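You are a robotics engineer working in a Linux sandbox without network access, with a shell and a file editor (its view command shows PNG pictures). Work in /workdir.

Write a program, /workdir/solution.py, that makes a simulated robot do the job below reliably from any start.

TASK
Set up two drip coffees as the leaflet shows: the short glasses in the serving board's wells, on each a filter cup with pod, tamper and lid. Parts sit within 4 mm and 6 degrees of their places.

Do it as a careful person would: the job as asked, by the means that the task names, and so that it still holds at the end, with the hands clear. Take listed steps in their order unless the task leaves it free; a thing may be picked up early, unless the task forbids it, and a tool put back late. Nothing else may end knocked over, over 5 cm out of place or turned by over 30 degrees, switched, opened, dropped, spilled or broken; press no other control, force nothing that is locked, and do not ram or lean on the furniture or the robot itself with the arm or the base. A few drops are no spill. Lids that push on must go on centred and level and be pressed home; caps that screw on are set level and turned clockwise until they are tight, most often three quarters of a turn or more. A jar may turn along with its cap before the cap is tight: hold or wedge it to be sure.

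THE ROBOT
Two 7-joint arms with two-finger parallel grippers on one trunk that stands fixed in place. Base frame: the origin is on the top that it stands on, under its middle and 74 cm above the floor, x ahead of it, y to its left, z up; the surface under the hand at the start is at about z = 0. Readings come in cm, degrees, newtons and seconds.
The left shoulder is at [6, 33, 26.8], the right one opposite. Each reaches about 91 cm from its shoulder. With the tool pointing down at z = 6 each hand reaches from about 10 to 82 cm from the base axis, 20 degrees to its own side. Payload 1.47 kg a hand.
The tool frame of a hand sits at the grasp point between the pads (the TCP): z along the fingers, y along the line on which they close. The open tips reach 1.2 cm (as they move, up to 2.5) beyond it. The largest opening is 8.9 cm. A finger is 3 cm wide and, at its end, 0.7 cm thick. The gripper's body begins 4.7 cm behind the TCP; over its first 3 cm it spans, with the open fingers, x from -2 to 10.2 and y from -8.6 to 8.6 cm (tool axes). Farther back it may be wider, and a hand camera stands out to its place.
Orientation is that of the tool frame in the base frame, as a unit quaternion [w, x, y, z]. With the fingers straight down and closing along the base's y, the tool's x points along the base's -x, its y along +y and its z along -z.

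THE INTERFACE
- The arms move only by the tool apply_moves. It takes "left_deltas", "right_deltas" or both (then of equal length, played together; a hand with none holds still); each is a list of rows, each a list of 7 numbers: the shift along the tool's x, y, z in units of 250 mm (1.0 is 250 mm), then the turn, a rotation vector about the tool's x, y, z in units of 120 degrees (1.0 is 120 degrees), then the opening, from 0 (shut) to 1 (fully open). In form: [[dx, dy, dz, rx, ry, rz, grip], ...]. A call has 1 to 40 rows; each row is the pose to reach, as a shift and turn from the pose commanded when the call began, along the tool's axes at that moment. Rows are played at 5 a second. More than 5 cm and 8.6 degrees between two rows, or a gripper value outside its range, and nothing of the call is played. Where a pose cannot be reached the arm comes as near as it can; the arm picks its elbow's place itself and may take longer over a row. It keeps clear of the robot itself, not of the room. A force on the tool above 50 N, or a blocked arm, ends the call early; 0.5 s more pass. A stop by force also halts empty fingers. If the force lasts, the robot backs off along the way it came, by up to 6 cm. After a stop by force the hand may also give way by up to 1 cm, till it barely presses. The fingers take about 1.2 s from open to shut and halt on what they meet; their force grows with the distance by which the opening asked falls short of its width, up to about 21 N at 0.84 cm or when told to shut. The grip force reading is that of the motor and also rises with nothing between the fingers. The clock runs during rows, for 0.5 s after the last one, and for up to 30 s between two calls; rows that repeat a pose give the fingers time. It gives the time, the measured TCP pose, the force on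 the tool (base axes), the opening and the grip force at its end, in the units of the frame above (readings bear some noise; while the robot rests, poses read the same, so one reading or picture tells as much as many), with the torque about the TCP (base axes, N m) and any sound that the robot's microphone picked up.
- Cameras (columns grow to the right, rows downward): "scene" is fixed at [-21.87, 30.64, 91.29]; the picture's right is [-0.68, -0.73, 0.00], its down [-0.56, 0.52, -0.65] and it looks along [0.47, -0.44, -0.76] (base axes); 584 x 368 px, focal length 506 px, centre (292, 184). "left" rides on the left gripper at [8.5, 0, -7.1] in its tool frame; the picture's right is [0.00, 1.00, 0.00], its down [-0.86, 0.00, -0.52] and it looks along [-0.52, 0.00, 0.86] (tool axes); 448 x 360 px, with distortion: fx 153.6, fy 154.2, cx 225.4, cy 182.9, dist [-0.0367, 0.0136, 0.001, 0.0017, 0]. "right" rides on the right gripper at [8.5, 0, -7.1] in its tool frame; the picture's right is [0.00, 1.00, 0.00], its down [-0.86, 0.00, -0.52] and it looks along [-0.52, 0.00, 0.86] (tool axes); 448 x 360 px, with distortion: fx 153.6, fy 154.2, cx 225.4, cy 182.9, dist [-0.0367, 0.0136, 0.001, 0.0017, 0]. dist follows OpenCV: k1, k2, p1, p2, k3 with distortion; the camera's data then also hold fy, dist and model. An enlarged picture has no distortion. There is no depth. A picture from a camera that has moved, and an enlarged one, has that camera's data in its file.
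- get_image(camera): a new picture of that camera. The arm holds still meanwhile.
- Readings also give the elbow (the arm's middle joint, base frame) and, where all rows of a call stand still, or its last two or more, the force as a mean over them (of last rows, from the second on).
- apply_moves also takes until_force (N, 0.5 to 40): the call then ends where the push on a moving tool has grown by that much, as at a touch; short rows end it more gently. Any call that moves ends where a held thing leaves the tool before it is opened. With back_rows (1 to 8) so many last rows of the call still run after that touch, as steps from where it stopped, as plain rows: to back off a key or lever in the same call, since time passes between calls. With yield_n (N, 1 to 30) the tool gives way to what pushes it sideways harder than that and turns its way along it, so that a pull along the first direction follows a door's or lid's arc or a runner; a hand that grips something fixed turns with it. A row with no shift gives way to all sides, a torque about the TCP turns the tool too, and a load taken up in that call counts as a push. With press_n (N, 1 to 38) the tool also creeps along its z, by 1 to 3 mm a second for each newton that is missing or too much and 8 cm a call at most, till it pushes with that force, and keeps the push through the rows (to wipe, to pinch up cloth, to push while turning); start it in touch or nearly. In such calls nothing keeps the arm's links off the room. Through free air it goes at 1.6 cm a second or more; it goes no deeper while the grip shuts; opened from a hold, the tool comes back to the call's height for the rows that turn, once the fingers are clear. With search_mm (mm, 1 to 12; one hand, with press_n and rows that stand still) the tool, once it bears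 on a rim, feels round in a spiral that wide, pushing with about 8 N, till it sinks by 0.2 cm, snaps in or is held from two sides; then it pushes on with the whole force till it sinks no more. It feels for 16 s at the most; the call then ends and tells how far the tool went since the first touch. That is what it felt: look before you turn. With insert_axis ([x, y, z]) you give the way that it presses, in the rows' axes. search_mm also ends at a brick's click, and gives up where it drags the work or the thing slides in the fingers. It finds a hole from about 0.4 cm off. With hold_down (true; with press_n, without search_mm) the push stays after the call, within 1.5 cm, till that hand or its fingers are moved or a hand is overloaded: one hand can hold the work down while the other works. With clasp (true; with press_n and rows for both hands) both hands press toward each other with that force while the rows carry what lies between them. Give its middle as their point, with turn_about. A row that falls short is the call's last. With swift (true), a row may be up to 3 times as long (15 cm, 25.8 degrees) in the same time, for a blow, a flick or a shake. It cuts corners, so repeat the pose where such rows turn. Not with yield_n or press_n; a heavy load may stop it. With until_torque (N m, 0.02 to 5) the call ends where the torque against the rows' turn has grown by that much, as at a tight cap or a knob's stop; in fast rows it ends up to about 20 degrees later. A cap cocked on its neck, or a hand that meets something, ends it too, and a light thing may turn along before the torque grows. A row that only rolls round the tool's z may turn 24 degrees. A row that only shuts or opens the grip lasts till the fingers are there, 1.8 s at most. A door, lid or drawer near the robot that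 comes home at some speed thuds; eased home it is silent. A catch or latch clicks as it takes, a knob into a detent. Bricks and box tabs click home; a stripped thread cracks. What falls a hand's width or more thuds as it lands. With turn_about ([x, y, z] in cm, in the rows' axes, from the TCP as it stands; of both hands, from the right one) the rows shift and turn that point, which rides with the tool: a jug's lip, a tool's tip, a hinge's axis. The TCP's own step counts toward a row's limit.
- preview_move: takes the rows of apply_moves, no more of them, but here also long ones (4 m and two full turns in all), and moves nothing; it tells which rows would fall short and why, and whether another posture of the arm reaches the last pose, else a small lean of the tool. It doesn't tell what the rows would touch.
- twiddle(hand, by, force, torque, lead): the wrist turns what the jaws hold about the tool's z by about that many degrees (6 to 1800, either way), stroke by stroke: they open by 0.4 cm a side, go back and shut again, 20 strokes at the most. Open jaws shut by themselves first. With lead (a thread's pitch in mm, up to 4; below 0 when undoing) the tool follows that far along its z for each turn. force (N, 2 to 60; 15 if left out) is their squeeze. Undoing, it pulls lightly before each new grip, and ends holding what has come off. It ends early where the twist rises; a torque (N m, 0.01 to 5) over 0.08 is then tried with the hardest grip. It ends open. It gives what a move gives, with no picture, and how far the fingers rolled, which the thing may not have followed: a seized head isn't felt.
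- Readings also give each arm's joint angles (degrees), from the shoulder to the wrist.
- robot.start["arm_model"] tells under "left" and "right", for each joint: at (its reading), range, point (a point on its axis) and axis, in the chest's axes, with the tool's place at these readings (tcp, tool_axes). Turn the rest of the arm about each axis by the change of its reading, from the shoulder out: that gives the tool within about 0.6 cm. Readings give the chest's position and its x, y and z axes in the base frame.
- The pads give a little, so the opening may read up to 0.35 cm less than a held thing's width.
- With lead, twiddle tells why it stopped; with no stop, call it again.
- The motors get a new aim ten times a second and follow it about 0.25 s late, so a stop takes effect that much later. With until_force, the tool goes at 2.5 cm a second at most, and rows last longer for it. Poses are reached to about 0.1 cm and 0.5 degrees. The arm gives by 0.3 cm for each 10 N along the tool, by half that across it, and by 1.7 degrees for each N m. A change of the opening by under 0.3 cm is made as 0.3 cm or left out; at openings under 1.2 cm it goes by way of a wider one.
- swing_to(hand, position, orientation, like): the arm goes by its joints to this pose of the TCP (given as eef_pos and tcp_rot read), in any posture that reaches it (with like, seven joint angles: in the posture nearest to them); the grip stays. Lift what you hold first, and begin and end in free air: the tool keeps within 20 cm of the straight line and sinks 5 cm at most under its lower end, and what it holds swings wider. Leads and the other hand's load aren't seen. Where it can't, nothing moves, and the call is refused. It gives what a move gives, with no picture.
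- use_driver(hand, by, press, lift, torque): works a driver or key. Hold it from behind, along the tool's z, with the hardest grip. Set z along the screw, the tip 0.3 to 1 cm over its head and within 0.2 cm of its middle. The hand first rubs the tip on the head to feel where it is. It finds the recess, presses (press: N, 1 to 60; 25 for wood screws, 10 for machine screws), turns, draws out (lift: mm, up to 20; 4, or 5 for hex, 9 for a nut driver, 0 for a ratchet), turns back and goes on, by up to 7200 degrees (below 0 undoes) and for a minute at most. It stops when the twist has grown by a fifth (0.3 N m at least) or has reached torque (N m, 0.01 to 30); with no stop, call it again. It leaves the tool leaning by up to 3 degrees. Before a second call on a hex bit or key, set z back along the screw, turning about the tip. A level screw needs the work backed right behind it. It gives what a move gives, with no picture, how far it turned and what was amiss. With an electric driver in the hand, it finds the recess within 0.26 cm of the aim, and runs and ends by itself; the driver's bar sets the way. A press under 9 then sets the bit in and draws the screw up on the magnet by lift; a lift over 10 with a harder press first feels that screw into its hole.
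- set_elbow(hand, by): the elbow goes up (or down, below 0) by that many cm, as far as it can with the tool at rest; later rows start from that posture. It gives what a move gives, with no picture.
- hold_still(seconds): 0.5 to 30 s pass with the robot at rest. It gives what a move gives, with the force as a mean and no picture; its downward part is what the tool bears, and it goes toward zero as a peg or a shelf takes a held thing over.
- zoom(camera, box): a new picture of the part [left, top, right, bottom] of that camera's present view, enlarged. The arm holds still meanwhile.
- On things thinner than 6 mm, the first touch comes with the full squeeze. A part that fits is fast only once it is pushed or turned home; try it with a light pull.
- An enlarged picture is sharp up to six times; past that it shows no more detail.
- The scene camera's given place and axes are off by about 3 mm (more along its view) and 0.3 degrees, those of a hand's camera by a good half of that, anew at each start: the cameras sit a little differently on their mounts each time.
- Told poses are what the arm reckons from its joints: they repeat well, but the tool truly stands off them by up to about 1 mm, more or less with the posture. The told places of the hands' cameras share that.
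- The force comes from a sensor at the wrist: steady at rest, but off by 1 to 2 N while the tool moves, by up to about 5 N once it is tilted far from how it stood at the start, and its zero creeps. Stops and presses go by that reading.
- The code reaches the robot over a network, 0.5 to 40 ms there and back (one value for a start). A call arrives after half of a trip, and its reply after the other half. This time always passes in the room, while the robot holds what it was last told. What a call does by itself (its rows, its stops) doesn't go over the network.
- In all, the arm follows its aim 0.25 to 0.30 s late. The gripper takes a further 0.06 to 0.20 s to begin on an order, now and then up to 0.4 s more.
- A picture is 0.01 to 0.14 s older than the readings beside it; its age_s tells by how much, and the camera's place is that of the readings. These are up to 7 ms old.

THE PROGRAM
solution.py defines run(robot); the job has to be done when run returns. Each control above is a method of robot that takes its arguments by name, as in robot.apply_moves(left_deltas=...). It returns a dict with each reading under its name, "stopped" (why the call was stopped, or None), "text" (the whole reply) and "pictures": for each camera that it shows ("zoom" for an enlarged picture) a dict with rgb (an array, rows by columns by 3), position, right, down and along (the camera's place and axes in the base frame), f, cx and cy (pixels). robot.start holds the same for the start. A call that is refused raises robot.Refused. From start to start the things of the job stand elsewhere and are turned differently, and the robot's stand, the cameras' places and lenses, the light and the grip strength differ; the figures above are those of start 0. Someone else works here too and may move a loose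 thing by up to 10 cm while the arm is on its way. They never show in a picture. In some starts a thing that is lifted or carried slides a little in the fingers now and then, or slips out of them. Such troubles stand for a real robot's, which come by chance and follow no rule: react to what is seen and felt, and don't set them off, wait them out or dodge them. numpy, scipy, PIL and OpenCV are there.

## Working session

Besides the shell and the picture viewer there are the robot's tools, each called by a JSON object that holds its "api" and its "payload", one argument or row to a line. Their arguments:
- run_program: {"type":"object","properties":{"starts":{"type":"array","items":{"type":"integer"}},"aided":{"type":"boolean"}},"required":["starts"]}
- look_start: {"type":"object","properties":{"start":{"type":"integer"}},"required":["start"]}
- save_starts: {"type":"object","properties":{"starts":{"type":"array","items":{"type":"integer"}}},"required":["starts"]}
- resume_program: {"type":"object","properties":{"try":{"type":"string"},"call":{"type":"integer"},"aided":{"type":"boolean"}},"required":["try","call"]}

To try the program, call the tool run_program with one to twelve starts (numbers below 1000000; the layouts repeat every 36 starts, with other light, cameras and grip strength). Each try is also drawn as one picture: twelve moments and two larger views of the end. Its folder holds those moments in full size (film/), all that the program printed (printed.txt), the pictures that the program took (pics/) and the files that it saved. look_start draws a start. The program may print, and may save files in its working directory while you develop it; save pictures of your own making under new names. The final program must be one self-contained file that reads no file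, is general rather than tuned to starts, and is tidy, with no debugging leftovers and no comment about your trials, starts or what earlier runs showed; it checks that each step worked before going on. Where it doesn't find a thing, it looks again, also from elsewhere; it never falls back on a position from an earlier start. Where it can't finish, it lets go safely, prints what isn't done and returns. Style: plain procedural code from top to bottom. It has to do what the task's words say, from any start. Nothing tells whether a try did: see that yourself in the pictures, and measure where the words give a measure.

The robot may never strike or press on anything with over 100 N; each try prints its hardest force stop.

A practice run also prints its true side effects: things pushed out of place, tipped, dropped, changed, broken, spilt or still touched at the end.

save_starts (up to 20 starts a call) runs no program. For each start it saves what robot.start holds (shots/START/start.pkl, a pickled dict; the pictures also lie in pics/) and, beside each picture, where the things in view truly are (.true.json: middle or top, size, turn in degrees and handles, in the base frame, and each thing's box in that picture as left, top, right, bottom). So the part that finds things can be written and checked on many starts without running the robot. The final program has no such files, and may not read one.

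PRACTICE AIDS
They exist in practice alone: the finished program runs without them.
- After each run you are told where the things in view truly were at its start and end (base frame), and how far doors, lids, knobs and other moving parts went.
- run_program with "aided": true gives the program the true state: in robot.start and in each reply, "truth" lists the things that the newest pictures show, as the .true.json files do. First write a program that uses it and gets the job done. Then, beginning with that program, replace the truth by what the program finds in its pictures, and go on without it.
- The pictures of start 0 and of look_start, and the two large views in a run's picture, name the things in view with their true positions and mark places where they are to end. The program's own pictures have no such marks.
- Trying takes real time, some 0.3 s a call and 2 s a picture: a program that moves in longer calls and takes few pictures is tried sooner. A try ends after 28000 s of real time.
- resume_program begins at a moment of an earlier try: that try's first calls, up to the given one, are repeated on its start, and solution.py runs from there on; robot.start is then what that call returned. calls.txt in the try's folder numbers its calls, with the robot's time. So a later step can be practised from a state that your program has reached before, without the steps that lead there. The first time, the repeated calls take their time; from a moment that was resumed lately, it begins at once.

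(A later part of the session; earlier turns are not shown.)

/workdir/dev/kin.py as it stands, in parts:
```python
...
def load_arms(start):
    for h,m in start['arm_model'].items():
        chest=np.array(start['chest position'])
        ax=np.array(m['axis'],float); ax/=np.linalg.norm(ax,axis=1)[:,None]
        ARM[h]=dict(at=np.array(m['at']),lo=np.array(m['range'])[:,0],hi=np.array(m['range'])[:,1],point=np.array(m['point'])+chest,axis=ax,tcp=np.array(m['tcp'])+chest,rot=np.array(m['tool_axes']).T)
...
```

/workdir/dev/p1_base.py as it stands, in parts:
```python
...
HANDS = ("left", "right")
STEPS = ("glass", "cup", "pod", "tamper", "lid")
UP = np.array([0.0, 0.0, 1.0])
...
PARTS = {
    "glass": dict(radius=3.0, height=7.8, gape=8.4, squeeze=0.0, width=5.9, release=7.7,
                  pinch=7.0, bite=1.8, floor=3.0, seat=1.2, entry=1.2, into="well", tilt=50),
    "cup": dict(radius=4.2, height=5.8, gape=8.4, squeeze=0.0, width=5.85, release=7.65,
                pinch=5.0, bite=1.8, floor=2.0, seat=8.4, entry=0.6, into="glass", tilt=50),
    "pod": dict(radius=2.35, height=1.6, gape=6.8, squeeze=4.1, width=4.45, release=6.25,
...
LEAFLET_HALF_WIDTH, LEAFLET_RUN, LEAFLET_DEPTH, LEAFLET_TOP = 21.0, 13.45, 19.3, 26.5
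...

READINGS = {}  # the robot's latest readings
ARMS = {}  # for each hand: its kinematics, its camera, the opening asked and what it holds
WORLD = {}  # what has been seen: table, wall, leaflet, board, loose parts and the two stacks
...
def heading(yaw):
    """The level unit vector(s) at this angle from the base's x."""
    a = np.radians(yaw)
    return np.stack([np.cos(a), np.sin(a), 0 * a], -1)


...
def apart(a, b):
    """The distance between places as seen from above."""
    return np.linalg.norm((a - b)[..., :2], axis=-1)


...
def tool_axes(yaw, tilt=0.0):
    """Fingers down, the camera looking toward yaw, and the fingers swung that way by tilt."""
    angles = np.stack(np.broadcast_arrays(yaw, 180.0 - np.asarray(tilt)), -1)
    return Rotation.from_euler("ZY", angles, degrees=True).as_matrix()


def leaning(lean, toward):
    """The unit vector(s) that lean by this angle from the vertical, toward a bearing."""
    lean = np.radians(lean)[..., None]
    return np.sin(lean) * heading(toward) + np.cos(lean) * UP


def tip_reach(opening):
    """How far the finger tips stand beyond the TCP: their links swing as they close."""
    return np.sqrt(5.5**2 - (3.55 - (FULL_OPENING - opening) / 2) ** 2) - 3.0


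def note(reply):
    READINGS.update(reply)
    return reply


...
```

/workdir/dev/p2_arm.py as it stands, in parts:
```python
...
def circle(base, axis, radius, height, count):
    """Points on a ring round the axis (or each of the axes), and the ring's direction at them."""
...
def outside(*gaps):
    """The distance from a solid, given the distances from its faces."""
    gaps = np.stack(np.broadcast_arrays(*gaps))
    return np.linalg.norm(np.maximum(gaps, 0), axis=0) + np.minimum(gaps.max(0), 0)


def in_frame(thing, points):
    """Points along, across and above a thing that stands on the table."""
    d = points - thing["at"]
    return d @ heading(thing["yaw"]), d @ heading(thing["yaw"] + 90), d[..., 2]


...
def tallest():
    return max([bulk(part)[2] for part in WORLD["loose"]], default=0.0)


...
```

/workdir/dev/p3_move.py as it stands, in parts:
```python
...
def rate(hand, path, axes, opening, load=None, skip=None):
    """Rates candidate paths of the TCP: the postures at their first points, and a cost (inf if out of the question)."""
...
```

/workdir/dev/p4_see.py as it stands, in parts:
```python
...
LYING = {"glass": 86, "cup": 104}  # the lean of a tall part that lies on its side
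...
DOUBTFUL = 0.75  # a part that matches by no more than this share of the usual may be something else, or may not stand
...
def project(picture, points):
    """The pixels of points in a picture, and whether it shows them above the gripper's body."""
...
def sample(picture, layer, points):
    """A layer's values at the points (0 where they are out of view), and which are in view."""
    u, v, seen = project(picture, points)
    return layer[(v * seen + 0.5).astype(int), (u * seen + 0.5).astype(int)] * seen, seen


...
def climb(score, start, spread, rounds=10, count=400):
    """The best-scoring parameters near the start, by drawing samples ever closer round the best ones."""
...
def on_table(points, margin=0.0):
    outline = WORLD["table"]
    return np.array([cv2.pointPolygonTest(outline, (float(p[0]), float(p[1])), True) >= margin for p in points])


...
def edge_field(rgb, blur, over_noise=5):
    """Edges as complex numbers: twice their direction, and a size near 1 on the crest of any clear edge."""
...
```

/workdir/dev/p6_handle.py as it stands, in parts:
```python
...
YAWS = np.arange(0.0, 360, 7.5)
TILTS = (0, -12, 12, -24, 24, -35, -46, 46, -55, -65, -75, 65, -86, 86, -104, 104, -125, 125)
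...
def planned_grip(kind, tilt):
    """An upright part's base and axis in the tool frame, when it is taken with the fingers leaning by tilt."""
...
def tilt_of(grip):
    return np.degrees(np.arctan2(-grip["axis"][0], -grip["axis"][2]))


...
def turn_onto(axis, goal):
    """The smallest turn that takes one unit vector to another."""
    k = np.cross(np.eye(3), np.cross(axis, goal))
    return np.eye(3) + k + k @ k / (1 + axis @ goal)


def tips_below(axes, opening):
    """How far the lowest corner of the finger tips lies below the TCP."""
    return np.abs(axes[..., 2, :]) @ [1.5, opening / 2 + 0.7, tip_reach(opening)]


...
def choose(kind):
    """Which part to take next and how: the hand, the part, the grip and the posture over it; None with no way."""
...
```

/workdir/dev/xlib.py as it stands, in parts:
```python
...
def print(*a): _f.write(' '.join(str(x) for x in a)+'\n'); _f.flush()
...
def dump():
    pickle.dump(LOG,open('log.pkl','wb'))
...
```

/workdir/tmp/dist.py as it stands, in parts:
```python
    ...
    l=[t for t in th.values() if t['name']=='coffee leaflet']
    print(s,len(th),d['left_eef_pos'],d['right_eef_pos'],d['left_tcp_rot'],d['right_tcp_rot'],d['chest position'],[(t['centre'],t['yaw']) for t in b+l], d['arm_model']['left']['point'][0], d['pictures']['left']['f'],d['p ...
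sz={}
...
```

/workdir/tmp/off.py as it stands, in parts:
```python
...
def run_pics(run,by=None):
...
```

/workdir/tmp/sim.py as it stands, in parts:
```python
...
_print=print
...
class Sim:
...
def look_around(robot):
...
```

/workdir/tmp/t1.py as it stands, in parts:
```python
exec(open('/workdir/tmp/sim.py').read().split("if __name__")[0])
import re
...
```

View /workdir/runs/023_start83/film.png

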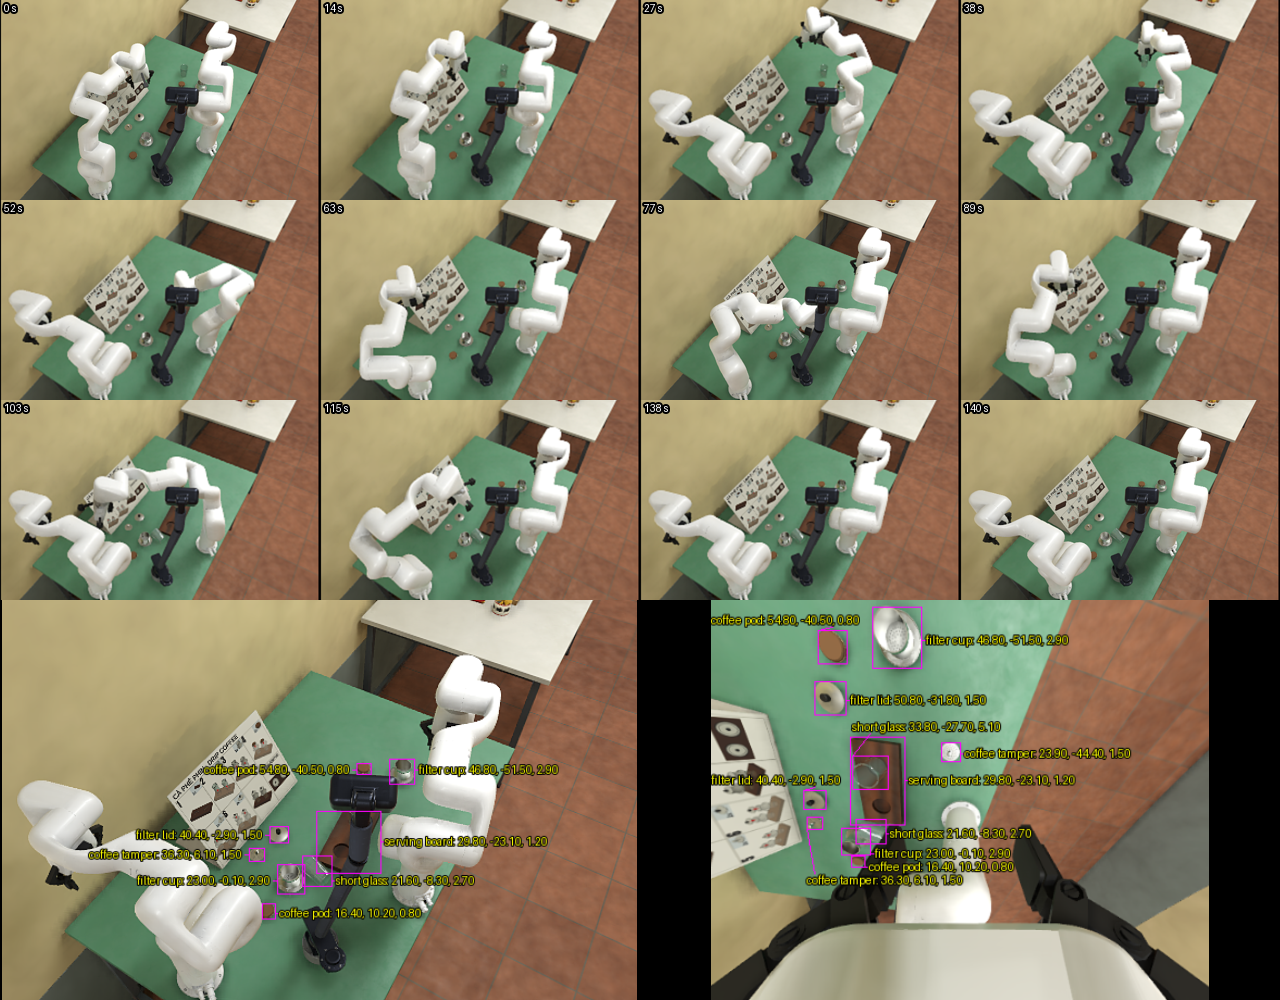

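```bash
cd /workdir; grep "FALLEN\|choose" runs/023_start82/dev.log | tail -22 | cut -c1-200; python3 - <<'E'
import json
P=json.load(open('runs/023_start82/pics.json'))
for p in P[-14:]:
    print(p['n'],p['call'],p['by'][:3],p['tcp'],[ (t['centre'],t.get('tilt'),t.get('yaw')) for t in p['truth'] or [] if t['name']=='filter cup' and t['tilt']>5])
print([t for t in P[-1]['truth'] if t['name']=='filter cup'])
E
ls runs/023_start82/pics | tail -20; cat tmp/mont.py
```

```text
[ 109.6] choose cup 0.02 right [ 33.29 -43.     0.  ] 0 [-20. -27.   0. 161.  -0.  46.   2.]
[ 127.0] choose cup 0.03 right [ 33.43 -42.85   0.  ] 0 [-20. -27.   0. 161.  -0.  46.   3.]
[ 152.1] choose cup 0.06 right [22.4 15.8  0. ] 0 [ 71.  15.  -0. 115.  -0.  49.  -4.]
[ 230.0] FALLEN cup 24 0.39 [ 18.7  18.9 103.9  84.7] 0.37 [ 18.2  19.9 103.7   8.7] 0.36 [ 19.1  20.6 103.4 261.5] 0.34 [ 18.2  19.8 104.   31.3]
[ 230.0] choose cup 72.53 left [18.45 16.14  4.31] 125 [ 51. -37.  11. 169.  -8.  63. -30.]
[ 248.6] FALLEN cup 1 0.43 [ 21.   19.5 103.5 133.1] 0.41 [ 20.9  19.6 104.7 132.1] 0.40 [ 19.4  20.2 104.    1.4] 0.36 [ 20.8  18.2  60.3 219.2]
[ 248.6] choose cup 72.66 left [22.94 17.39  4.33] 125 [ 44. -26.   3. 162.  -3.  65.   4.]
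[ 252.7] FALLEN cup 1 0.35 [ 21.6  20.  108.9 148.4] 0.34 [ 18.4  22.  105.4 242. ] 0.32 [ 19.2  19.  104.2  89.7] 0.28 [ 18.4  25.4 104.  270.4]
[ 252.7] choose cup 72.43 right [23.92 18.56  4.6 ] 125 [ 72.  24.  -2. 108.  23.  49.  86.]
[ 263.1] FALLEN cup 1 0.42 [ 18.2  22.  103.9 252.2] 0.41 [ 18.6  19.8  75.9 349.7] 0.41 [ 19.4  18.9 104.2  93.9] 0.38 [ 16.2  21.4 116.5 154.1]
[ 263.1] choose cup 30.59 right [19.04 24.72  4.32] -75 [  86.   13.  -11.  135.  -33.    3. -144.]
[ 271.8] FALLEN cup 1 0.38 [ 19.2  18.8  64.1 275.4] 0.36 [ 19.6  20.  103.3 156.7] 0.36 [ 19.8  18.9  77.8 320.1] 0.35 [ 26.1  23.8 108.4  47.6]
[ 271.8] choose cup 9.00 left [18.96 21.42  3.41] -24 [ 54.  -9.   9. 145. -10.  83. -21.]
[ 282.4] FALLEN cup 1 0.40 [ 20.9  18.   58.6 236. ] 0.38 [ 21.2  16.8  38.4 222.8] 0.36 [ 18.1  17.5  54.2 313.1] 0.36 [ 21.2  19.1 103.8 330.3]
[ 282.4] choose cup 7.96 left [22.25 20.04  3.13] 12 [ 56. -16.  25. 154. -24.  78. 145.]
[ 289.2] FALLEN cup 1 0.50 [ 19.2  21.3 104.1 270.5] 0.49 [ 19.2  19.2 104.  105.7] 0.49 [ 20.4  19.9  28.6 182.7] 0.46 [17.8 19.8 32.3 -0.1]
[ 289.2] choose cup 20.83 right [19.21 24.16  4.33] 46 [ 127.   23.  -54.  138.  143.   40. -141.]
[ 302.7] FALLEN cup 1 0.43 [ 19.1  20.8  24.4 292.6] 0.43 [ 19.6  18.7 104.1 105.1] 0.43 [ 19.3  18.5   7.8 128.5] 0.42 [ 19.6  20.1 101.7 276.5]
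[ 302.7] choose cup 2.33 right [18.59 21.88  0.93] 0 [ 75.  11.  -2. 125.  34.  29. 113.]
[ 312.1] FALLEN cup 1 0.36 [ 18.4  19.  103.7  61.2] 0.34 [ 18.8  22.2 104.8  97.1] 0.32 [ 19.4  19.1  65.5 261.6] 0.30 [ 18.7  25.4 104.3 275.7]
[ 312.1] choose cup 19.81 left [16.99 16.5   4.33] 46 [  39.  -16.  -51.  167.   31.   69. -146.]
[ 322.9] FALLEN cup 1 0.45 [ 18.7  19.9  74.  273.5] 0.43 [ 18.3  19.5 105.1  -0.6] 0.41 [ 18.9  18.6 104.1  96.6] 0.39 [19.4 18.5 33.4 67.6]
105 215 ['take', 'survey', 'search'] [30.25, -47.04, 32.99] [([19.2, 19.0, 3.6], 104, -6.0)]
106 216 ['take', 'survey', 'search'] [30.25, -47.04, 32.99] [([19.2, 19.0, 3.6], 104, -6.0)]
107 219 ['take', 'survey', 'search'] [12.58, 4.45, 33.03] [([19.2, 19.0, 3.6], 104, -6.0)]
108 220 ['take', 'survey', 'search'] [12.58, 4.45, 33.03] [([19.2, 19.0, 3.6], 104, -6.0)]
109 223 ['take', 'survey', 'search'] [60.53, -52.74, 33.0] [([19.2, 19.0, 3.6], 104, -6.0)]
110 228 ['take', 'take_of', 'pick'] [18.75, 19.9, 10.3] [([19.2, 19.0, 3.6], 104, -6.0)]
111 230 ['take', 'take_of', 'pick'] [20.25, 20.15, 10.39] [([19.2, 19.0, 3.6], 104, -6.0)]
112 235 ['take', 'take_of', 'pick'] [20.74, 20.53, 10.34] [([19.2, 19.0, 3.6], 104, -6.0)]
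113 238 ['take', 'take_of', 'pick'] [17.31, 19.54, 10.17] [([19.2, 19.0, 3.6], 104, -6.0)]
114 243 ['take', 'take_of', 'pick'] [19.39, 16.73, 13.61] [([19.2, 19.0, 3.6], 104, -6.0)]
115 246 ['take', 'take_of', 'pick'] [19.73, 16.31, 14.06] [([19.2, 19.0, 3.6], 104, -6.0)]
116 252 ['take', 'take_of', 'pick'] [19.34, 19.0, 9.3] [([19.2, 19.0, 3.6], 104, -6.0)]
117 255 ['take', 'take_of', 'pick'] [19.42, 19.87, 14.23] [([19.2, 19.0, 3.6], 104, -6.0)]
118 260 ['take', 'take_of', 'pick'] [19.41, 20.96, 9.28] [([19.2, 19.0, 3.6], 104, -6.0)]
[{'name': 'filter cup', 'centre': [19.2, 19.0, 3.6], 'size': [8.4, 8.4, 5.8], 'yaw': -6.0, 'tilt': 104, 'foot_top_z': [-2.8, 9.9]}, {'name': 'filter cup', 'centre': [28.9, -2.7, 11.3], 'size': [8.4, 8.4, 5.8], 'yaw': 130.0, 'tilt': 0, 'foot_top_z': [8.4, 14.2]}]
266_zoom.json
266_zoom.png
270_zoom.json
270_zoom.png
275_zoom.json
275_zoom.png
279_zoom.json
279_zoom.png
286_zoom.json
286_zoom.png
289_zoom.json
289_zoom.png
295_zoom.json
295_zoom.png
299_scene.json
299_scene.png
300_left.json
300_left.png
301_right.json
301_right.png
import sys
from PIL import Image
def mont(files,out,cols=3,scale=1):
    ims=[Image.open(f).convert('RGB') for f in files]
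    w=max(i.width for i in ims);h=max(i.height for i in ims)
    rows=(len(ims)+cols-1)//cols
    W=Image.new('RGB',(w*cols,h*rows))
    for k,i in enumerate(ims): W.paste(i,((k%cols)*w,(k//cols)*h))
    if scale!=1: W=W.resize((int(W.width*scale),int(W.height*scale)),Image.LANCZOS)
    W.save(out)
if __name__=='__main__':
    mont(sys.argv[4:],sys.argv[1],int(sys.argv[2]),float(sys.argv[3]))
```

```bash
cd /workdir; python3 tmp/mont.py tmp/m.png 3 0.8 $(ls runs/023_start82/pics/*zoom.png | tail -9); python3 -c "
from PIL import Image; print(Image.open('/workdir/tmp/m.png').size)"; ls runs/023_start82/pics/*zoom.png | wc -l; ls runs/*/pics -d | wc -l; for d in runs/0*; do n=$(ls $d/pics 2>/dev/null| wc -l); [ $n -gt 0 ] && echo -n "$d:$n "; done; df -h . | tail -1
```

```text
(1075, 859)
118
12
runs/023_start76:272 runs/023_start82:256 runs/023_start83:152 runs/023_start84:202 runs/023_start85:206 runs/023_start86:182 runs/023_start87:222 runs/023_start88:208 runs/023_start89:210 runs/023_start90:190 runs/023_start91:198 runs/023_start92:174 /dev/vda        252G  2.0G   80G   3% /
```

View /workdir/tmp/m.png

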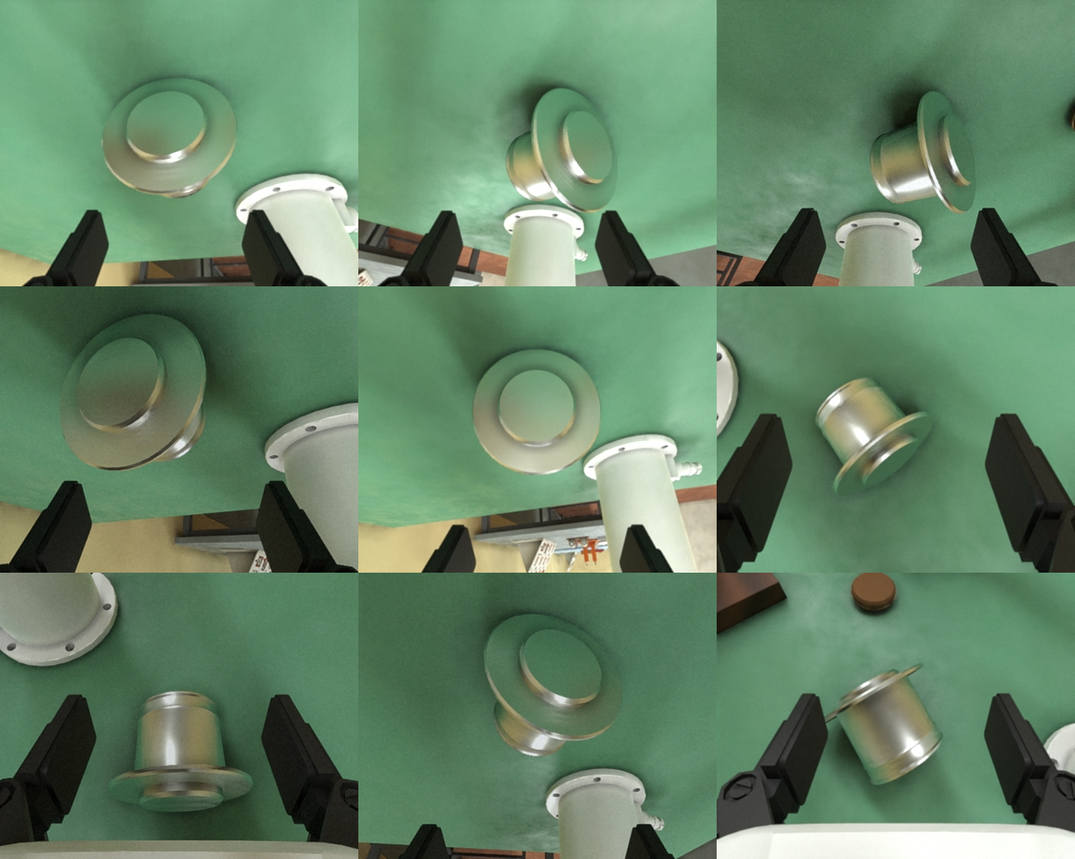

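```bash
cd /workdir; ls -la tmp/*.pkl; ls tmp/world | wc -l; ls shots | wc -l; ls shots/0; cp -r dev dev_023; cat > tmp/roll.py <<'E'
# realistic tipped cases: fall near the carry path, roll until contact
src=open('/workdir/tmp/sim.py').read(); exec(src[:src.index('if __name__')])
import multiprocessing,collections
TRUE={'glass':[(3.0,0,7.8)],'cup':[(2.9,0,5.8),(4.25,0.55,0.95)],'pod':[(2.35,0,1.6)],'tamper':[(2.4,0,.35),(.7,0,2.9)],'lid':[(3.1,0,1.1),(.8,0,3)]}
def setup(n,seed,kind):
    robot=Sim(n); note(robot.start); load_arms(robot.start)
    WORLD.update(table=None, wall=None, leaflet=None, board=None, lost=None, loose=[], stacks=[dict(parts=[], offset=np.zeros(3)) for _ in range(2)])
    look_around(robot)
    same=[p for p in robot.parts if p['kind']==kind]; mine=same[seed%2]
    WORLD['loose']=[dict(p,axis=UP,score=1.0) for p in robot.parts if STEPS.index(p['kind'])>STEPS.index(kind)]
    for st in WORLD['stacks']: st['parts']=list(STEPS[:STEPS.index(kind)])
    WORLD['stacks'][(seed//2)%2]['parts'].append(kind)
    return robot,mine
def pose_of(kind,xy,b):
    axis=leaning(np.array(float(LYING[kind])),b); z={'glass':2.72,'cup':3.6}[kind]
    return xy*[1,1,0]+UP*z-axis*PARTS[kind]['height']/2,axis
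def touches(kind,xy,b):
    base,axis=pose_of(kind,xy,b)
    prof=[(2.45+.55*h/7.8,h) for h in np.linspace(0,7.8,9)] if kind=='glass' else [(2.3,0),(4.24,.75)]+[(2.9,h) for h in (1.5,3,4.5,5.8)]
    P=np.vstack([circle(base,axis,r,h,32)[0] for r,h in prof])
    g=[apart(P,np.zeros(3))-5.3]+[apart(P,ARMS[h]['point'][0])-np.where(P[:,2]<1,6.3,4.6) for h in HANDS]
    for p in WORLD['loose']:
        g+=[outside(apart(P,p['at'])-r,P[:,2]-z1,z0-P[:,2]) for r,z0,z1 in TRUE[p['kind']]]
    x,y,z=in_frame(WORLD['board'],P); g.append(outside(abs(x)-12.5,abs(y)-5.8,z-2.4))
    g.append(-in_frame(WORLD['wall'],P)[0])
    x,y,z=in_frame(WORLD['leaflet'],P); g.append(outside((z*LEAFLET_RUN-x*LEAFLET_TOP)/29.7,x-19.3,abs(y)-21))
    return np.min(g)<0
def make(a):
    n,seed,kind=a; robot,mine=setup(n,seed,kind); r=np.random.default_rng(seed*100+n)
    for _ in range(200):
        t=0 if r.random()<0.6 else r.uniform(0,0.7)
        b=r.uniform(0,360); xy=mine['at']*(1-t)+t*WORLD['board']['at']+heading(b)*r.uniform(0,6)+r.normal(size=3)*2
        if not touches(kind,xy,b): break
    side=r.choice([-1,1]); R={'glass':38,'cup':-13}[kind]; path=[(xy,b)]
    for _ in range(int(r.exponential(10)/0.2)):
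        xy=xy+heading(b+90*side)*0.2; b+=side*np.degrees(0.2/R)
        if touches(kind,xy,b): path=path[:max(1,len(path)-r.integers(0,4))]; break
        path.append((xy,b))
    xy,b=path[-1]
    return dict(n=n,seed=seed,kind=kind,xy=xy*[1,1,0],b=b,on=bool(on_table([xy],0)[0]),WORLD=dict(WORLD),ARMS={h:{k:v for k,v in ARMS[h].items() if k!='lens'} for h in HANDS},READINGS={k:v for k,v in READINGS.items() if k!='pictures'})
def load(c):
    import copy
    WORLD.update(copy.deepcopy(c['WORLD'])); ARMS.update(copy.deepcopy(c['ARMS'])); READINGS.update(c['READINGS'])
    for p in WORLD['loose']: p['axis']=UP
    base,axis=pose_of(c['kind'],c['xy'],c['b'])
    part=dict(kind=c['kind'],at=base,axis=axis,score=DOUBTFUL); WORLD['loose'].append(part); return part
def test(c):
    load(c); ch=choose(c['kind'])
    return int(round(tilt_of(ch[2]))) if ch else 'inf'
if __name__=='__main__':
    with multiprocessing.Pool(2) as pool:
        if sys.argv[1]=='make':
            C=pool.map(make,[(n,s,k) for k,m in (('glass',6),('cup',2)) for n in range(36) for s in range(m)]); pickle.dump(C,open('/workdir/tmp/roll.pkl','wb'))
        C=pickle.load(open('/workdir/tmp/roll.pkl','rb'))
        _print('off table',sum(not c['on'] for c in C)); C=[c for c in C if c['on']]
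        R=pool.map(test,C)
    for k in ('glass','cup'): _print(k,collections.Counter(r for r,c in zip(R,C) if c['kind']==k))
E
time python3 tmp/roll.py make
```

```text
-rw-r--r-- 1 agent agent 68348 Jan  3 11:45 tmp/allt.pkl
24
36
pics
start.pklmultiprocessing.pool.RemoteTraceback: 
"""
Traceback (most recent call last):
  File "/workdir/tmp/roll.py", line 29, in make
    n,seed,kind=a; robot,mine=setup(n,seed,kind); r=np.random.default_rng(seed*100+n)
                              ~~~~~^^^^^^^^^^^^^
  File "/workdir/tmp/roll.py", line 9, in setup
    same=[p for p in robot.parts if p['kind']==kind]; mine=same[seed%2]
                                                           ~~~~^^^^^^^^
IndexError: list index out of range
"""

The above exception was the direct cause of the following exception:

Traceback (most recent call last):
  File "/workdir/tmp/roll.py", line 53, in <module>
    C=pool.map(make,[(n,s,k) for k,m in (('glass',6),('cup',2)) for n in range(36) for s in range(m)]); pickle.dump(C,open('/workdir/tmp/roll.pkl','wb'))
IndexError: list index out of range

real	0m20.441s
user	0m36.959s
sys	0m1.286s
```

```bash
cd /workdir; for d in runs/02[123]_start*; do s=${d##*start}; [ -f $d/world.pkl ] && [ ! -f tmp/world/$((s%36)).pkl ] && cp $d/world.pkl tmp/world/$((s%36)).pkl; done; ls tmp/world | wc -l; sed -i 's/mine=same\[seed%2\]/mine=same[seed%len(same)]/' tmp/roll.py; time python3 tmp/roll.py make
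```

```text
33
off table 2
glass Counter({-75: 42, 46: 38, 'inf': 34, 24: 29, 104: 18, 86: 15, -86: 13, -104: 7, -125: 6, -65: 5, 125: 3, 65: 3, -55: 1})
cup Counter({46: 22, 'inf': 18, 104: 12, -75: 8, 125: 5, -125: 3, 86: 2, -104: 2})
real	2m12.677s
user	4m18.378s
sys	0m1.367s
```

```bash
cd /workdir; cat > tmp/roll2.py <<'E'
src=open('/workdir/tmp/roll.py').read(); exec(src[:src.rindex('if __name__')])
_room_gap=room_gap
def exact_gap(points,skip=None):
    L=WORLD['loose']; WORLD['loose']=[]
    try: g=[_room_gap(points,skip)]
    finally: WORLD['loose']=L
    for p in L:
        if p is not skip: g+=[outside(apart(points,p['at'])-r,points[...,2]-z1) for r,z0,z1 in TRUE[p['kind']]]
    return np.min(g,0)
def feas(part,grip,frame,gape,roll,width):
    axes=turn_onto(UP,part['axis'])@Rotation.from_euler('z',YAWS[:,None],degrees=True).as_matrix()@frame
    low=part['at']-axes@grip['base']
    ok=(axes[:,2,2]<-0.2)&(np.abs(axes[:,2,1])<roll)&(low[:,2]>tips_below(axes,gape)+0.1)&(low[:,2]>tips_below(axes,width)+0.1)
    if not ok.any(): return np.inf
    axes,low=axes[ok],low[ok]; lift=max(tallest()+1.5-part['at'][2],6.)
    return min(rate(h,[low+UP*lift,low],axes,gape,None,part)[1].min() for h in HANDS)
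def side(part,gape,roll,pinches):
    k=part['kind']; best=np.inf
    for t in TILTS:
        for pinch in pinches:
            g=planned_grip(k,t)
            if pinch: g['base']=UP*(tip_reach(PARTS[k]['width'])-0.9)-pinch*g['axis']
            best=min(best,feas(part,g,tool_axes(0.,t),gape,roll,PARTS[k]['width']))
    return best
def endwise(part):
    k=part['kind']; H=PARTS[k]['height']; best=np.inf
    for s in (1,-1):
        axis=np.array([0,s,0.]); frame=np.array([[0,0,1.],[s,0,0],[0,s,0]])
        assert np.linalg.det(frame)>0 and np.allclose(frame@axis,UP)
        g=dict(base=UP*(tip_reach(H)+0.8)-axis*H/2)
        best=min(best,feas(part,g,frame,min(8.87,H+1.6),0.3,H))
    return best
def opts(c):
    global room_gap
    room_gap=_room_gap
    part=load(c); out={}
    out['now']=side(part,8.4,.15,[0])
    if np.isfinite(out['now']) and out['now']<6: return out
    room_gap=exact_gap; P=[0,2.0,6.0] if c['kind']=='glass' else [0,2.8]
    out['shape']=side(part,8.4,.15,[0]); out['gape']=side(part,7.2,.15,[0]); out['roll']=side(part,7.2,.4,[0]); out['pinch']=side(part,7.2,.4,P); out['end']=endwise(part)
    WORLD['loose']=[part]; out['clear0']=side(part,8.4,.15,[0]); out['clear']=side(part,7.2,.4,[0])
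    return out
if __name__=='__main__':
    C=[c for c in pickle.load(open('/workdir/tmp/roll.pkl','rb')) if c['on']]
    with multiprocessing.Pool(2) as pool: R=pool.map(opts,C,4)
    pickle.dump(R,open('/workdir/tmp/roll2.pkl','wb'))
    for k in ('glass','cup'):
        B=[(r,c) for r,c in zip(R,C) if c['kind']==k and np.isinf(r['now'])]
        _print(k,len(B),{o:int(sum(np.isinf(r[o]) for r,c in B)) for o in B[0][0]},'tight',sum(6<r['now']<99 for r,c in zip(R,C) if c['kind']==k))
        for combo in (('roll','end'),('gape','end'),('pinch','end'),('roll','clear'),('pinch','end','clear')): _print('  ',combo,sum(all(np.isinf(r[o]) for o in combo) for r,c in B))
        for r,c in B:
            if np.isinf(r['roll']): _print('    ',c['n'],c['xy'][:2],round(c['b']%360),{o:round(float(v),1) for o,v in r.items() if np.isfinite(v)})
E
time python3 tmp/roll2.py
```

```text
glass 34 {'now': 34, 'shape': 32, 'gape': 29, 'roll': 19, 'pinch': 11, 'end': 7, 'clear0': 25, 'clear': 14} tight 24
   ('roll', 'end') 5
   ('gape', 'end') 7
   ('pinch', 'end') 3
   ('roll', 'clear') 14
   ('pinch', 'end', 'clear') 3
     0 [10.4 -4.2] 171 {'pinch': 1.5}
     2 [ 51.2 -50.1] 347 {'end': 1.9}
     3 [11.5 -5.7] 87 {'pinch': 3.2, 'end': 4.0}
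     3 [ 45.5 -32.9] 64 {'pinch': 8.7, 'end': 0.3, 'clear0': 0.6, 'clear': 0.5}
     4 [11.  24.9] 13 {'end': 3.4}
     11 [17.4 -4.9] 302 {'end': 0.4, 'clear0': 0.5, 'clear': 0.5}
     12 [10.  -3.5] 117 {'pinch': 6.1}
     13 [11.2 -0.2] 106 {'end': 4.2}
     17 [ 9.2 -7.9] 200 {'pinch': 12.5, 'end': 0.4}
     17 [  7.  -21.9] 309 {'pinch': 3.0, 'end': 6.9}
     18 [46.9 -4.7] 330 {'end': 1.6}
     18 [ 14.6 -37.2] 272 {'end': 7.4}
     18 [ 28.3 -36.2] 351 {'pinch': 4.8, 'end': 0.2, 'clear0': 0.5, 'clear': 0.5}
     21 [ 43.9 -41.8] 315 {'pinch': 7.8, 'end': 0.6, 'clear0': 0.2, 'clear': 0.2}
     27 [ 32.7 -49.1] 336 {'end': 0.7, 'clear0': 0.1, 'clear': 0.1}
     28 [8.1 1.7] 91 {}
     31 [83.4 -2.7] 250 {'end': 3.8}
     31 [96.7 -9.7] 35 {}
     34 [9.2 1.7] 254 {}
cup 17 {'now': 17, 'shape': 16, 'gape': 14, 'roll': 6, 'pinch': 5, 'end': 3, 'clear0': 16, 'clear': 6} tight 6
   ('roll', 'end') 2
   ('gape', 'end') 3
   ('pinch', 'end') 1
   ('roll', 'clear') 6
   ('pinch', 'end', 'clear') 1
     14 [15.  29.5] 216 {'end': 8.4}
     22 [88.4 50.2] 114 {'end': 0.3}
     22 [10.6 25. ] 165 {}
     23 [ 88.9 -21.4] 100 {'end': 0.8}
     28 [ 16.9 -29.5] 185 {'pinch': 2.8}
     35 [ -0.7 -10.2] 192 {'end': 3.6}
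real	3m31.921s
user	6m56.535s
sys	0m0.316s
```

```bash
cd /workdir; cat tmp/newfall.py | head -30; cat tmp/d6.py | head -40; cat runs/023_start82/pics/295_zoom.json; ls runs/023_start82 runs/023_start82/pics | head -20
```

```text
def strangeness(picture):
    """What a picture shows that belongs to nothing known: softened edges, sharp edges, and how much less green than the table it is."""
    eye, (rows, columns) = picture["position"], picture["rgb"].shape[:2]
    rays = rays_of(picture, *np.meshgrid(np.arange(2, columns, 4), np.arange(2, rows, 4)))
    heights = np.array([0, 0.8, 1.6, BOARD_TOP, 3.5, 4.5, 6, 7.5, 9, 11, 13, 15])[:, None, None, None]
    points = eye + rays * (heights - eye[2]) / np.minimum(rays[..., 2:], -0.01)
    x, y, z = np.abs(in_frame(WORLD["board"], points))
    off_board = np.where(z < BOARD_TOP + 0.1, np.maximum(x - BOARD_HALF[0], y - BOARD_HALF[1]), 50)
    feet = np.min([apart(points, foot) for foot in [MAST[0, :3]] + [ARMS[hand]["point"][0] for hand in HANDS]], 0) < 8
    known = ((room_gap(points, {}) < 0.4) | feet).any(0) | ~on_table(points[0].reshape(-1, 3), 1).reshape(feet.shape[1:])
    board, face = (off_board < 0.7).any(0), (off_board[3] < -0.7) & (np.hypot(x[3] - WELL_OFFSET, y[3]) > 3.3)
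    table, free = (cv2.resize(np.float32(~known & mask), (columns, rows)) for mask in (~board, ~board | face))
    green = hues(picture["rgb"])[1]
    usual = np.median(green[picture["green"]]) if picture["green"].any() else 0.35
    sharp = edge_field(picture["rgb"], 1.0, 30) * free
    soft = 2 * (cv2.GaussianBlur(sharp.real, (0, 0), 3) + 1j * cv2.GaussianBlur(sharp.imag, (0, 0), 3))
    return dict(picture, soft=soft, sharp=sharp, pale=np.clip((usual - green - P0) / P1, -1, 1) * table)


def outline_match(picture, edges, kind, base, axis):
    """For poses of a part: how well they fit the picture's strange edges and colours, and how much of the part shows."""
    seen = project(picture, base + axis * PARTS[kind]["height"] / 2)[2]
    base, axis = base[seen], axis[seen]
    side = unit(np.cross(axis, picture["position"] - base))[:, None]
    radius, height = np.linspace(*WALLS[kind], 6).T[..., None]
    spine = base[:, None] + axis[:, None] * height
    curves = [circle(base, axis, r, z, 14) for r, z in RINGS[kind] + FINE_RINGS[kind][:1]]
    curves += [(spine + s * side * radius, axis[:, None].repeat(6, 1)) for s in (-1, 1) if kind in LYING]
    points, along = np.concatenate(curves, 2)
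    (u, v, _), (u1, v1, _) = project(picture, points), project(picture, points + 0.01 * along)
import os; os.environ['OMP_NUM_THREADS']='1'
exec(open('/workdir/tmp/off.py').read())
import collections,random
cv2.setNumThreads(1)
np.set_printoptions(precision=2,suppress=True,linewidth=200)
src=open('/workdir/dev/p4_see.py').read()
def variant(minstep,blur,w):
    s=src.replace('0.05 / (eye[2] - height)',f'{minstep} / (eye[2] - height)').replace('edge_field(flat, 0.9)',f'edge_field(flat, {blur})')
    g=dict(globals()); exec(s,g); return g
V={v:variant(*v) for v in eval(sys.argv[1])}
res=collections.defaultdict(list); fp=collections.defaultdict(list)
random.seed(0)
for run in sys.argv[2:]:
    L=[(x,p) for x,p in run_pics(run,['pick','survey']) if x['by'][:2]==['take','survey'] or x['by'][:3]==['take','take_of','pick']]
    seen=set()
    for x,p in L:
        key=tuple(np.round(np.array(x['tcp'])/3))+(round(p['cx']),round(p['cy'])) if 'survey' in x['by'] else tuple(np.round(np.array(x['tcp'])/3))
        if key in seen: continue
        seen.add(key)
        where='survey' if 'survey' in x['by'] else 'pick'
        T=[(k,a) for k,a,t in tparts(x['truth']) if a[2]<.2 and t['tilt']<3]
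        for v,g in V.items():
            plan=g['plan_view'](p,0.0)
            for kind,(usual,probes) in LOOKS.items():
                U=g['upright'](plan,kind)
                for k,a in T:
                    if k!=kind or not project(p,circle(a,UP,*RINGS[kind][0],24)[0])[2].all(): continue
                    if where=='pick' and apart(a,np.array(x['tcp']))>4: continue
                    if lean_of(unit(p['position']-a))>42: continue
                    sc=max([s for s,at in U if apart(at,a)<.8],default=0)
                    res[v,where,kind].append(sc)
                for s,at in U:
                    if all(apart(at,a)>.8 for k,a,_ in tparts(x['truth']) if k==kind) and project(p,circle(at,UP,*RINGS[kind][0],24)[0])[2].mean()>.65 and all(share(p,c,at,r,z)>=l for c,r,z,l in probes): fp[v,kind].append(round(s,2))
for kind in LOOKS:
    for v in V:
        print(kind,v,*[f"{w} n{len(res[v,w,kind])} {np.percentile(res[v,w,kind],[0,5,20,50])}" for w in ('survey','pick')],'fp',sorted(fp[v,kind])[::-1][:6])
{"position": [21.21, 21.49, 20.11], "right": [-0.8578, 0.5027, 0.1073], "down": [0.4107, 0.7958, -0.4451], "along": [-0.3091, -0.3376, -0.889], "f": 295.0, "cx": 238.5, "cy": 105.3, "age_s": 0.032}runs/023_start82:
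calls.txt
dev.log
film
film.png
pics
pics.json
printed.txt
solution.py
world.pkl

runs/023_start82/pics:
000_left.json
000_left.png
000_right.json
000_right.png
000_scene.json
000_scene.png
002_zoom.json
002_zoom.png
```

```bash
cd /workdir; cat tmp/off.py; cat > tmp/cupcal.py <<'E'
exec(open('/workdir/tmp/off.py').read())
L=[(x,p) for x,p in run_pics('runs/023_start82',['pick'])][-9:]
axis=leaning(np.array(104.),84.); base=np.array([19.2,19.0,3.6])-axis*2.9
ims=[]
for x,p in [L[i] for i in (0,2,5,6,7,8)]:
    u,v,_=project(p,base+axis*2.9); S=3
    im=cv2.resize(p['rgb'],None,fx=S,fy=S,interpolation=cv2.INTER_CUBIC)
    for r,z in [(2.5,0),(4.24,.6),(4.24,.9),(2.88,5.8)]:
        U,V,_=project(p,circle(base,axis,r,z,40)[0])
        for a,b in zip(U,V): cv2.circle(im,(int((a+.5)*S),int((b+.5)*S)),1,(255,0,0),-1)
    im=np.pad(im,((300,300),(300,300),(0,0))); a,b=int(u*S)+300,int(v*S)+300
    ims.append(im[b-250:b+250,a-250:a+250])
cv2.imwrite('tmp/m.png',np.vstack([np.hstack(ims[:3]),np.hstack(ims[3:])])[...,::-1])
E
python3 tmp/cupcal.py
```

```text
import json,glob,numpy as np,cv2,pickle,os,sys
from PIL import Image
for f in sorted(glob.glob('/workdir/dev/p[0-9]_*.py')): exec(open(f).read())
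def dbg(*a): pass
KIND={'short glass':'glass','filter cup':'cup','coffee pod':'pod','coffee tamper':'tamper','filter lid':'lid'}
def loadpic(base):
    p=json.load(open(base+'.json')); 
    for k in ('position','right','down','along'): p[k]=np.array(p[k])
    p['rgb']=np.array(Image.open(base+'.png').convert('RGB')); return p
class Fake:
    def __init__(s,p): s.p=p
    def zoom(s,**k): return {'pictures':{'zoom':s.p}}
def run_pics(run,by=None):
    L=json.load(open(f'{run}/pics.json'))
    for h in HANDS: ARMS.setdefault(h,{})['lens']=loadpic(f'{run}/pics/000_{h}')
    files=sorted(glob.glob(f'{run}/pics/*_zoom.png'),key=lambda f:int(os.path.basename(f).split('_')[0]))
    for x,f in zip(L,files):
        if by and not set(by)&set(x['by']): continue
        base=f[:-4]; x['call']=os.path.basename(base)[:-5]
        x['file']=base+'.png'
        yield x,take(Fake(loadpic(base)),x['hand'])
def tparts(truth):
    return [(KIND[t['name']],np.array([*t['centre'][:2],t['foot_top_z'][0]]),t) for t in truth or [] if t['name'] in KIND]
def draw(p,rings,base,axis,col=(255,0,0),im=None):
    im=p['rgb'].copy() if im is None else im
    for r,z in rings:
        u,v,s=project(p,circle(base,axis,r,z,48)[0])
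        for a,b in zip(u[s],v[s]): im[int(b+.5),int(a+.5)]=col; im[min(int(b+.5)+1,im.shape[0]-1),int(a+.5)]=col; im[int(b+.5),min(int(a+.5)+1,im.shape[1]-1)]=col
    return im
def grid(ims,cols,out,scale=1):
    h=max(i.shape[0] for i in ims); w=max(i.shape[1] for i in ims); rows=-(-len(ims)//cols)
    W=np.zeros((h*rows,w*cols,3),np.uint8)
    for k,i in enumerate(ims): W[k//cols*h:k//cols*h+i.shape[0],k%cols*w:k%cols*w+i.shape[1]]=i
    if scale!=1: W=cv2.resize(W,None,fx=scale,fy=scale,interpolation=cv2.INTER_AREA)
    Image.fromarray(W).save(out)
```

View /workdir/tmp/m.png

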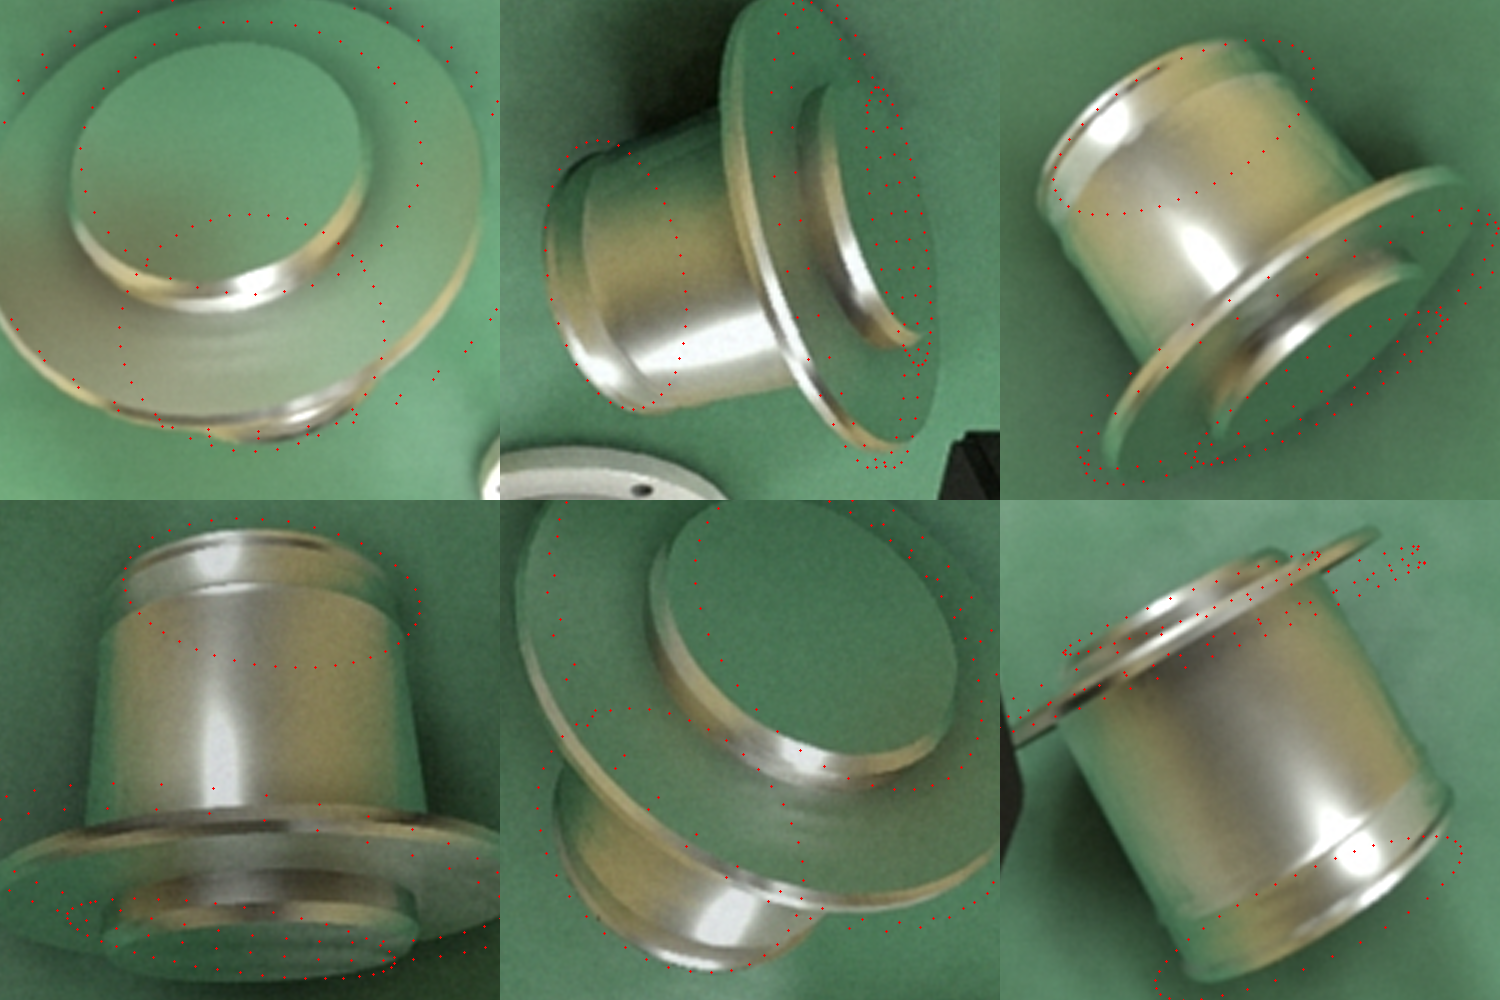

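```bash
cd /workdir; cat > tmp/cupcal.py <<'E'
exec(open('/workdir/tmp/off.py').read())
np.set_printoptions(precision=2,suppress=True)
L=[p for x,p in run_pics('runs/023_start82',['pick'])][-9:]
SH=[(2.3,0,.6),(4.2,.6,.9),(2.8,.9,5.8)]
def hidden(base,axis,P,eye):
    d=P-base; h=d@axis; D=eye-P; dh=D@axis; rho=d-h[:,None]*axis; Dp=D-dh[:,None]*axis
    ts=-(rho*Dp).sum(1)/(Dp*Dp).sum(1); out=np.zeros(len(P),bool)
    for r,z0,z1 in SH:
        a,b=(z0+.08-h)/dh,(z1-.08-h)/dh; t0,t1=np.maximum(np.minimum(a,b),0),np.maximum(a,b)
        t=np.clip(ts,t0,t1); out|=(t1>t0)&(np.linalg.norm(rho+t[:,None]*Dp,axis=1)<r-.1)
    return out
for p in L:
    f=edge_field(p['rgb'],1.0,10); p['f0']=f; p['f1']=cv2.GaussianBlur(f.real,(0,0),2)+1j*cv2.GaussianBlur(f.imag,(0,0),2)
def ring(p,base,axis,r,z,k):
    P,T=circle(base,axis,r,z,90); ok=~hidden(base,axis,P,p['position'])
    (u,v,s),(u1,v1,_)=project(p,P),project(p,P+.01*T); F,s=sample(p,p[k],P)
    return (-(F*np.exp(-2j*np.arctan2(v1-v,u1-u))).real*ok).sum(),(ok&s).sum()
def pose(x):
    axis=leaning(np.array(x[3]),x[4]); return x[:3]-axis*2.9,axis
R=[(2.4,0),(4.2,.6),(4.2,.9),(2.88,5.8)]
def sc(x,P,k): return sum(ring(p,*pose(x),r,z,k)[0] for p in P for r,z in R)
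x,v=climb(lambda T:np.array([sc(t,L,'f1') for t in T]),[19.2,19,3.6,104,90],[.3,.3,.2,1,4],8,120); print(x,v)
X=[]
for p in L:
    y,v=climb(lambda T:np.array([sc(np.r_[t,x[3:]],[p],'f1')+sc(np.r_[t,x[3:]],[p],'f0') for t in T]),x[:3],[.15,.15,.1],8,120); X.append(np.r_[y,x[3:]]); print(y,round(v))
for z in np.r_[np.arange(-.2,1.15,.1),np.arange(4.5,6.01,.1)]:
    row=[]
    for r in np.r_[np.arange(2.1,3.05,.1),np.arange(4.0,4.35,.1)]:
        a=np.array([ring(p,*pose(y),r,z,'f0') for p,y in zip(L,X)]).sum(0); row.append(a[0]/(a[1]+30))
    print(f'{z:4.1f}',' '.join(f'{int(100*v):3d}' for v in row))
print('    ',' '.join(f'{r:3.1f}' for r in np.r_[np.arange(2.1,3.05,.1),np.arange(4.0,4.35,.1)]))
E
time python3 tmp/cupcal.py
```

```text
[ 19.32  19.04   3.48 105.47  93.01] 688.6910382721775
[19.41 19.52  3.18] 280
[19.12 19.22  3.43] 227
[19.22 18.97  3.49] 196
[19.38 19.07  3.44] 228
[19.42 19.45  3.23] 230
[19.13 19.12  3.65] 212
[19.26 18.89  3.32] 160
[19.2  19.15  3.37] 229
[19.17 18.61  3.13] 173
-0.2  13  27  24  17  22  24  21  19  15  16   9   9   9   8
-0.1  18  27  32  24  21  23  22  20  18  15  10  11  10  10
 0.0  21  24  27  42  30  24  27  25  20  16  12  12  13  13
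 0.1   0  25  21  31  31  27  27  26  24  19  16  16  17  15
 0.2   0  18  24  24  25  30  29  24  22  19  19  21  21  17
 0.3   0  17  26  34  26  23  26  27  22  19  21  24  25  22
 0.4   0  28  27  33  24  19  24  28  25  18  24  25  27  28
 0.5   0  34  33  36  28  22  25  28  27  23  27  32  32  28
 0.6  28  31  28  27  24  21  23  27  25  20  29  34  46  30
 0.7   0   0   0   0   0   0   0   0   0   0   0  24  34  36
 0.8   0   0   0   0   0   0   0   0   0   0   0  20  39  28
 0.9  51  49  51  50  49  47  45  43  46  48  31  36  46  28
 1.0   0   0   0   0   0   0   2   0  11  15  33  40  34  18
 1.1   0   0   0   0   0   0  -4  -7  -3  -1  26  25  18  12
 4.5   0   0   0   0   0   0  -2   3  11  17  -2  -2   0  -1
 4.6   0   0   0   0   0   0   2   8  23  23  -2   0   0  -2
 4.7   0   0   0   0   0   0   4  18  39  25   0   0  -1  -2
 4.8   0   0   0   0   0   0  15  35  36  16   0  -1  -1  -1
 4.9   0   0   0   0   0   0  23  36  21   9  -1   0   0  -2
 5.0   0   0   0   0   0   0  24  25  11   7   0   1   0  -2
 5.1   0   0   0   0   0   0  20  16   9   9   1   0  -1  -3
 5.2   0   0   0   0   0   0  16  10  11  12   0  -1  -2  -3
 5.3   0   0   0   0   0   0   8   9  15  19  -1   0  -1  -1
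 5.4   0   0   0   0   0   0   7  14  21  29   0  -1  -2  -2
 5.5   0   0   0   0   0   0  16  27  24  27  -1  -3  -2  -2
 5.6   0   0   0   0   0   0  29  21  24  35  -3  -2  -1  -1
 5.7   0   0   0   0   0   0  25  17  38  42  -2  -2  -1  -2
 5.8   0   0   0   0   5  10  23  31  54  33  -2  -2  -2  -3
 5.9   0   4   8  18  20  27  32  45  42  17  -2  -1  -1  -3
 6.0  14  27  28  26  27  36  31  37  27  13  -2  -1  -1  -3
     2.1 2.2 2.3 2.4 2.5 2.6 2.7 2.8 2.9 3.0 4.0 4.1 4.2 4.3
real	0m26.813s
user	0m26.793s
sys	0m0.104s
```

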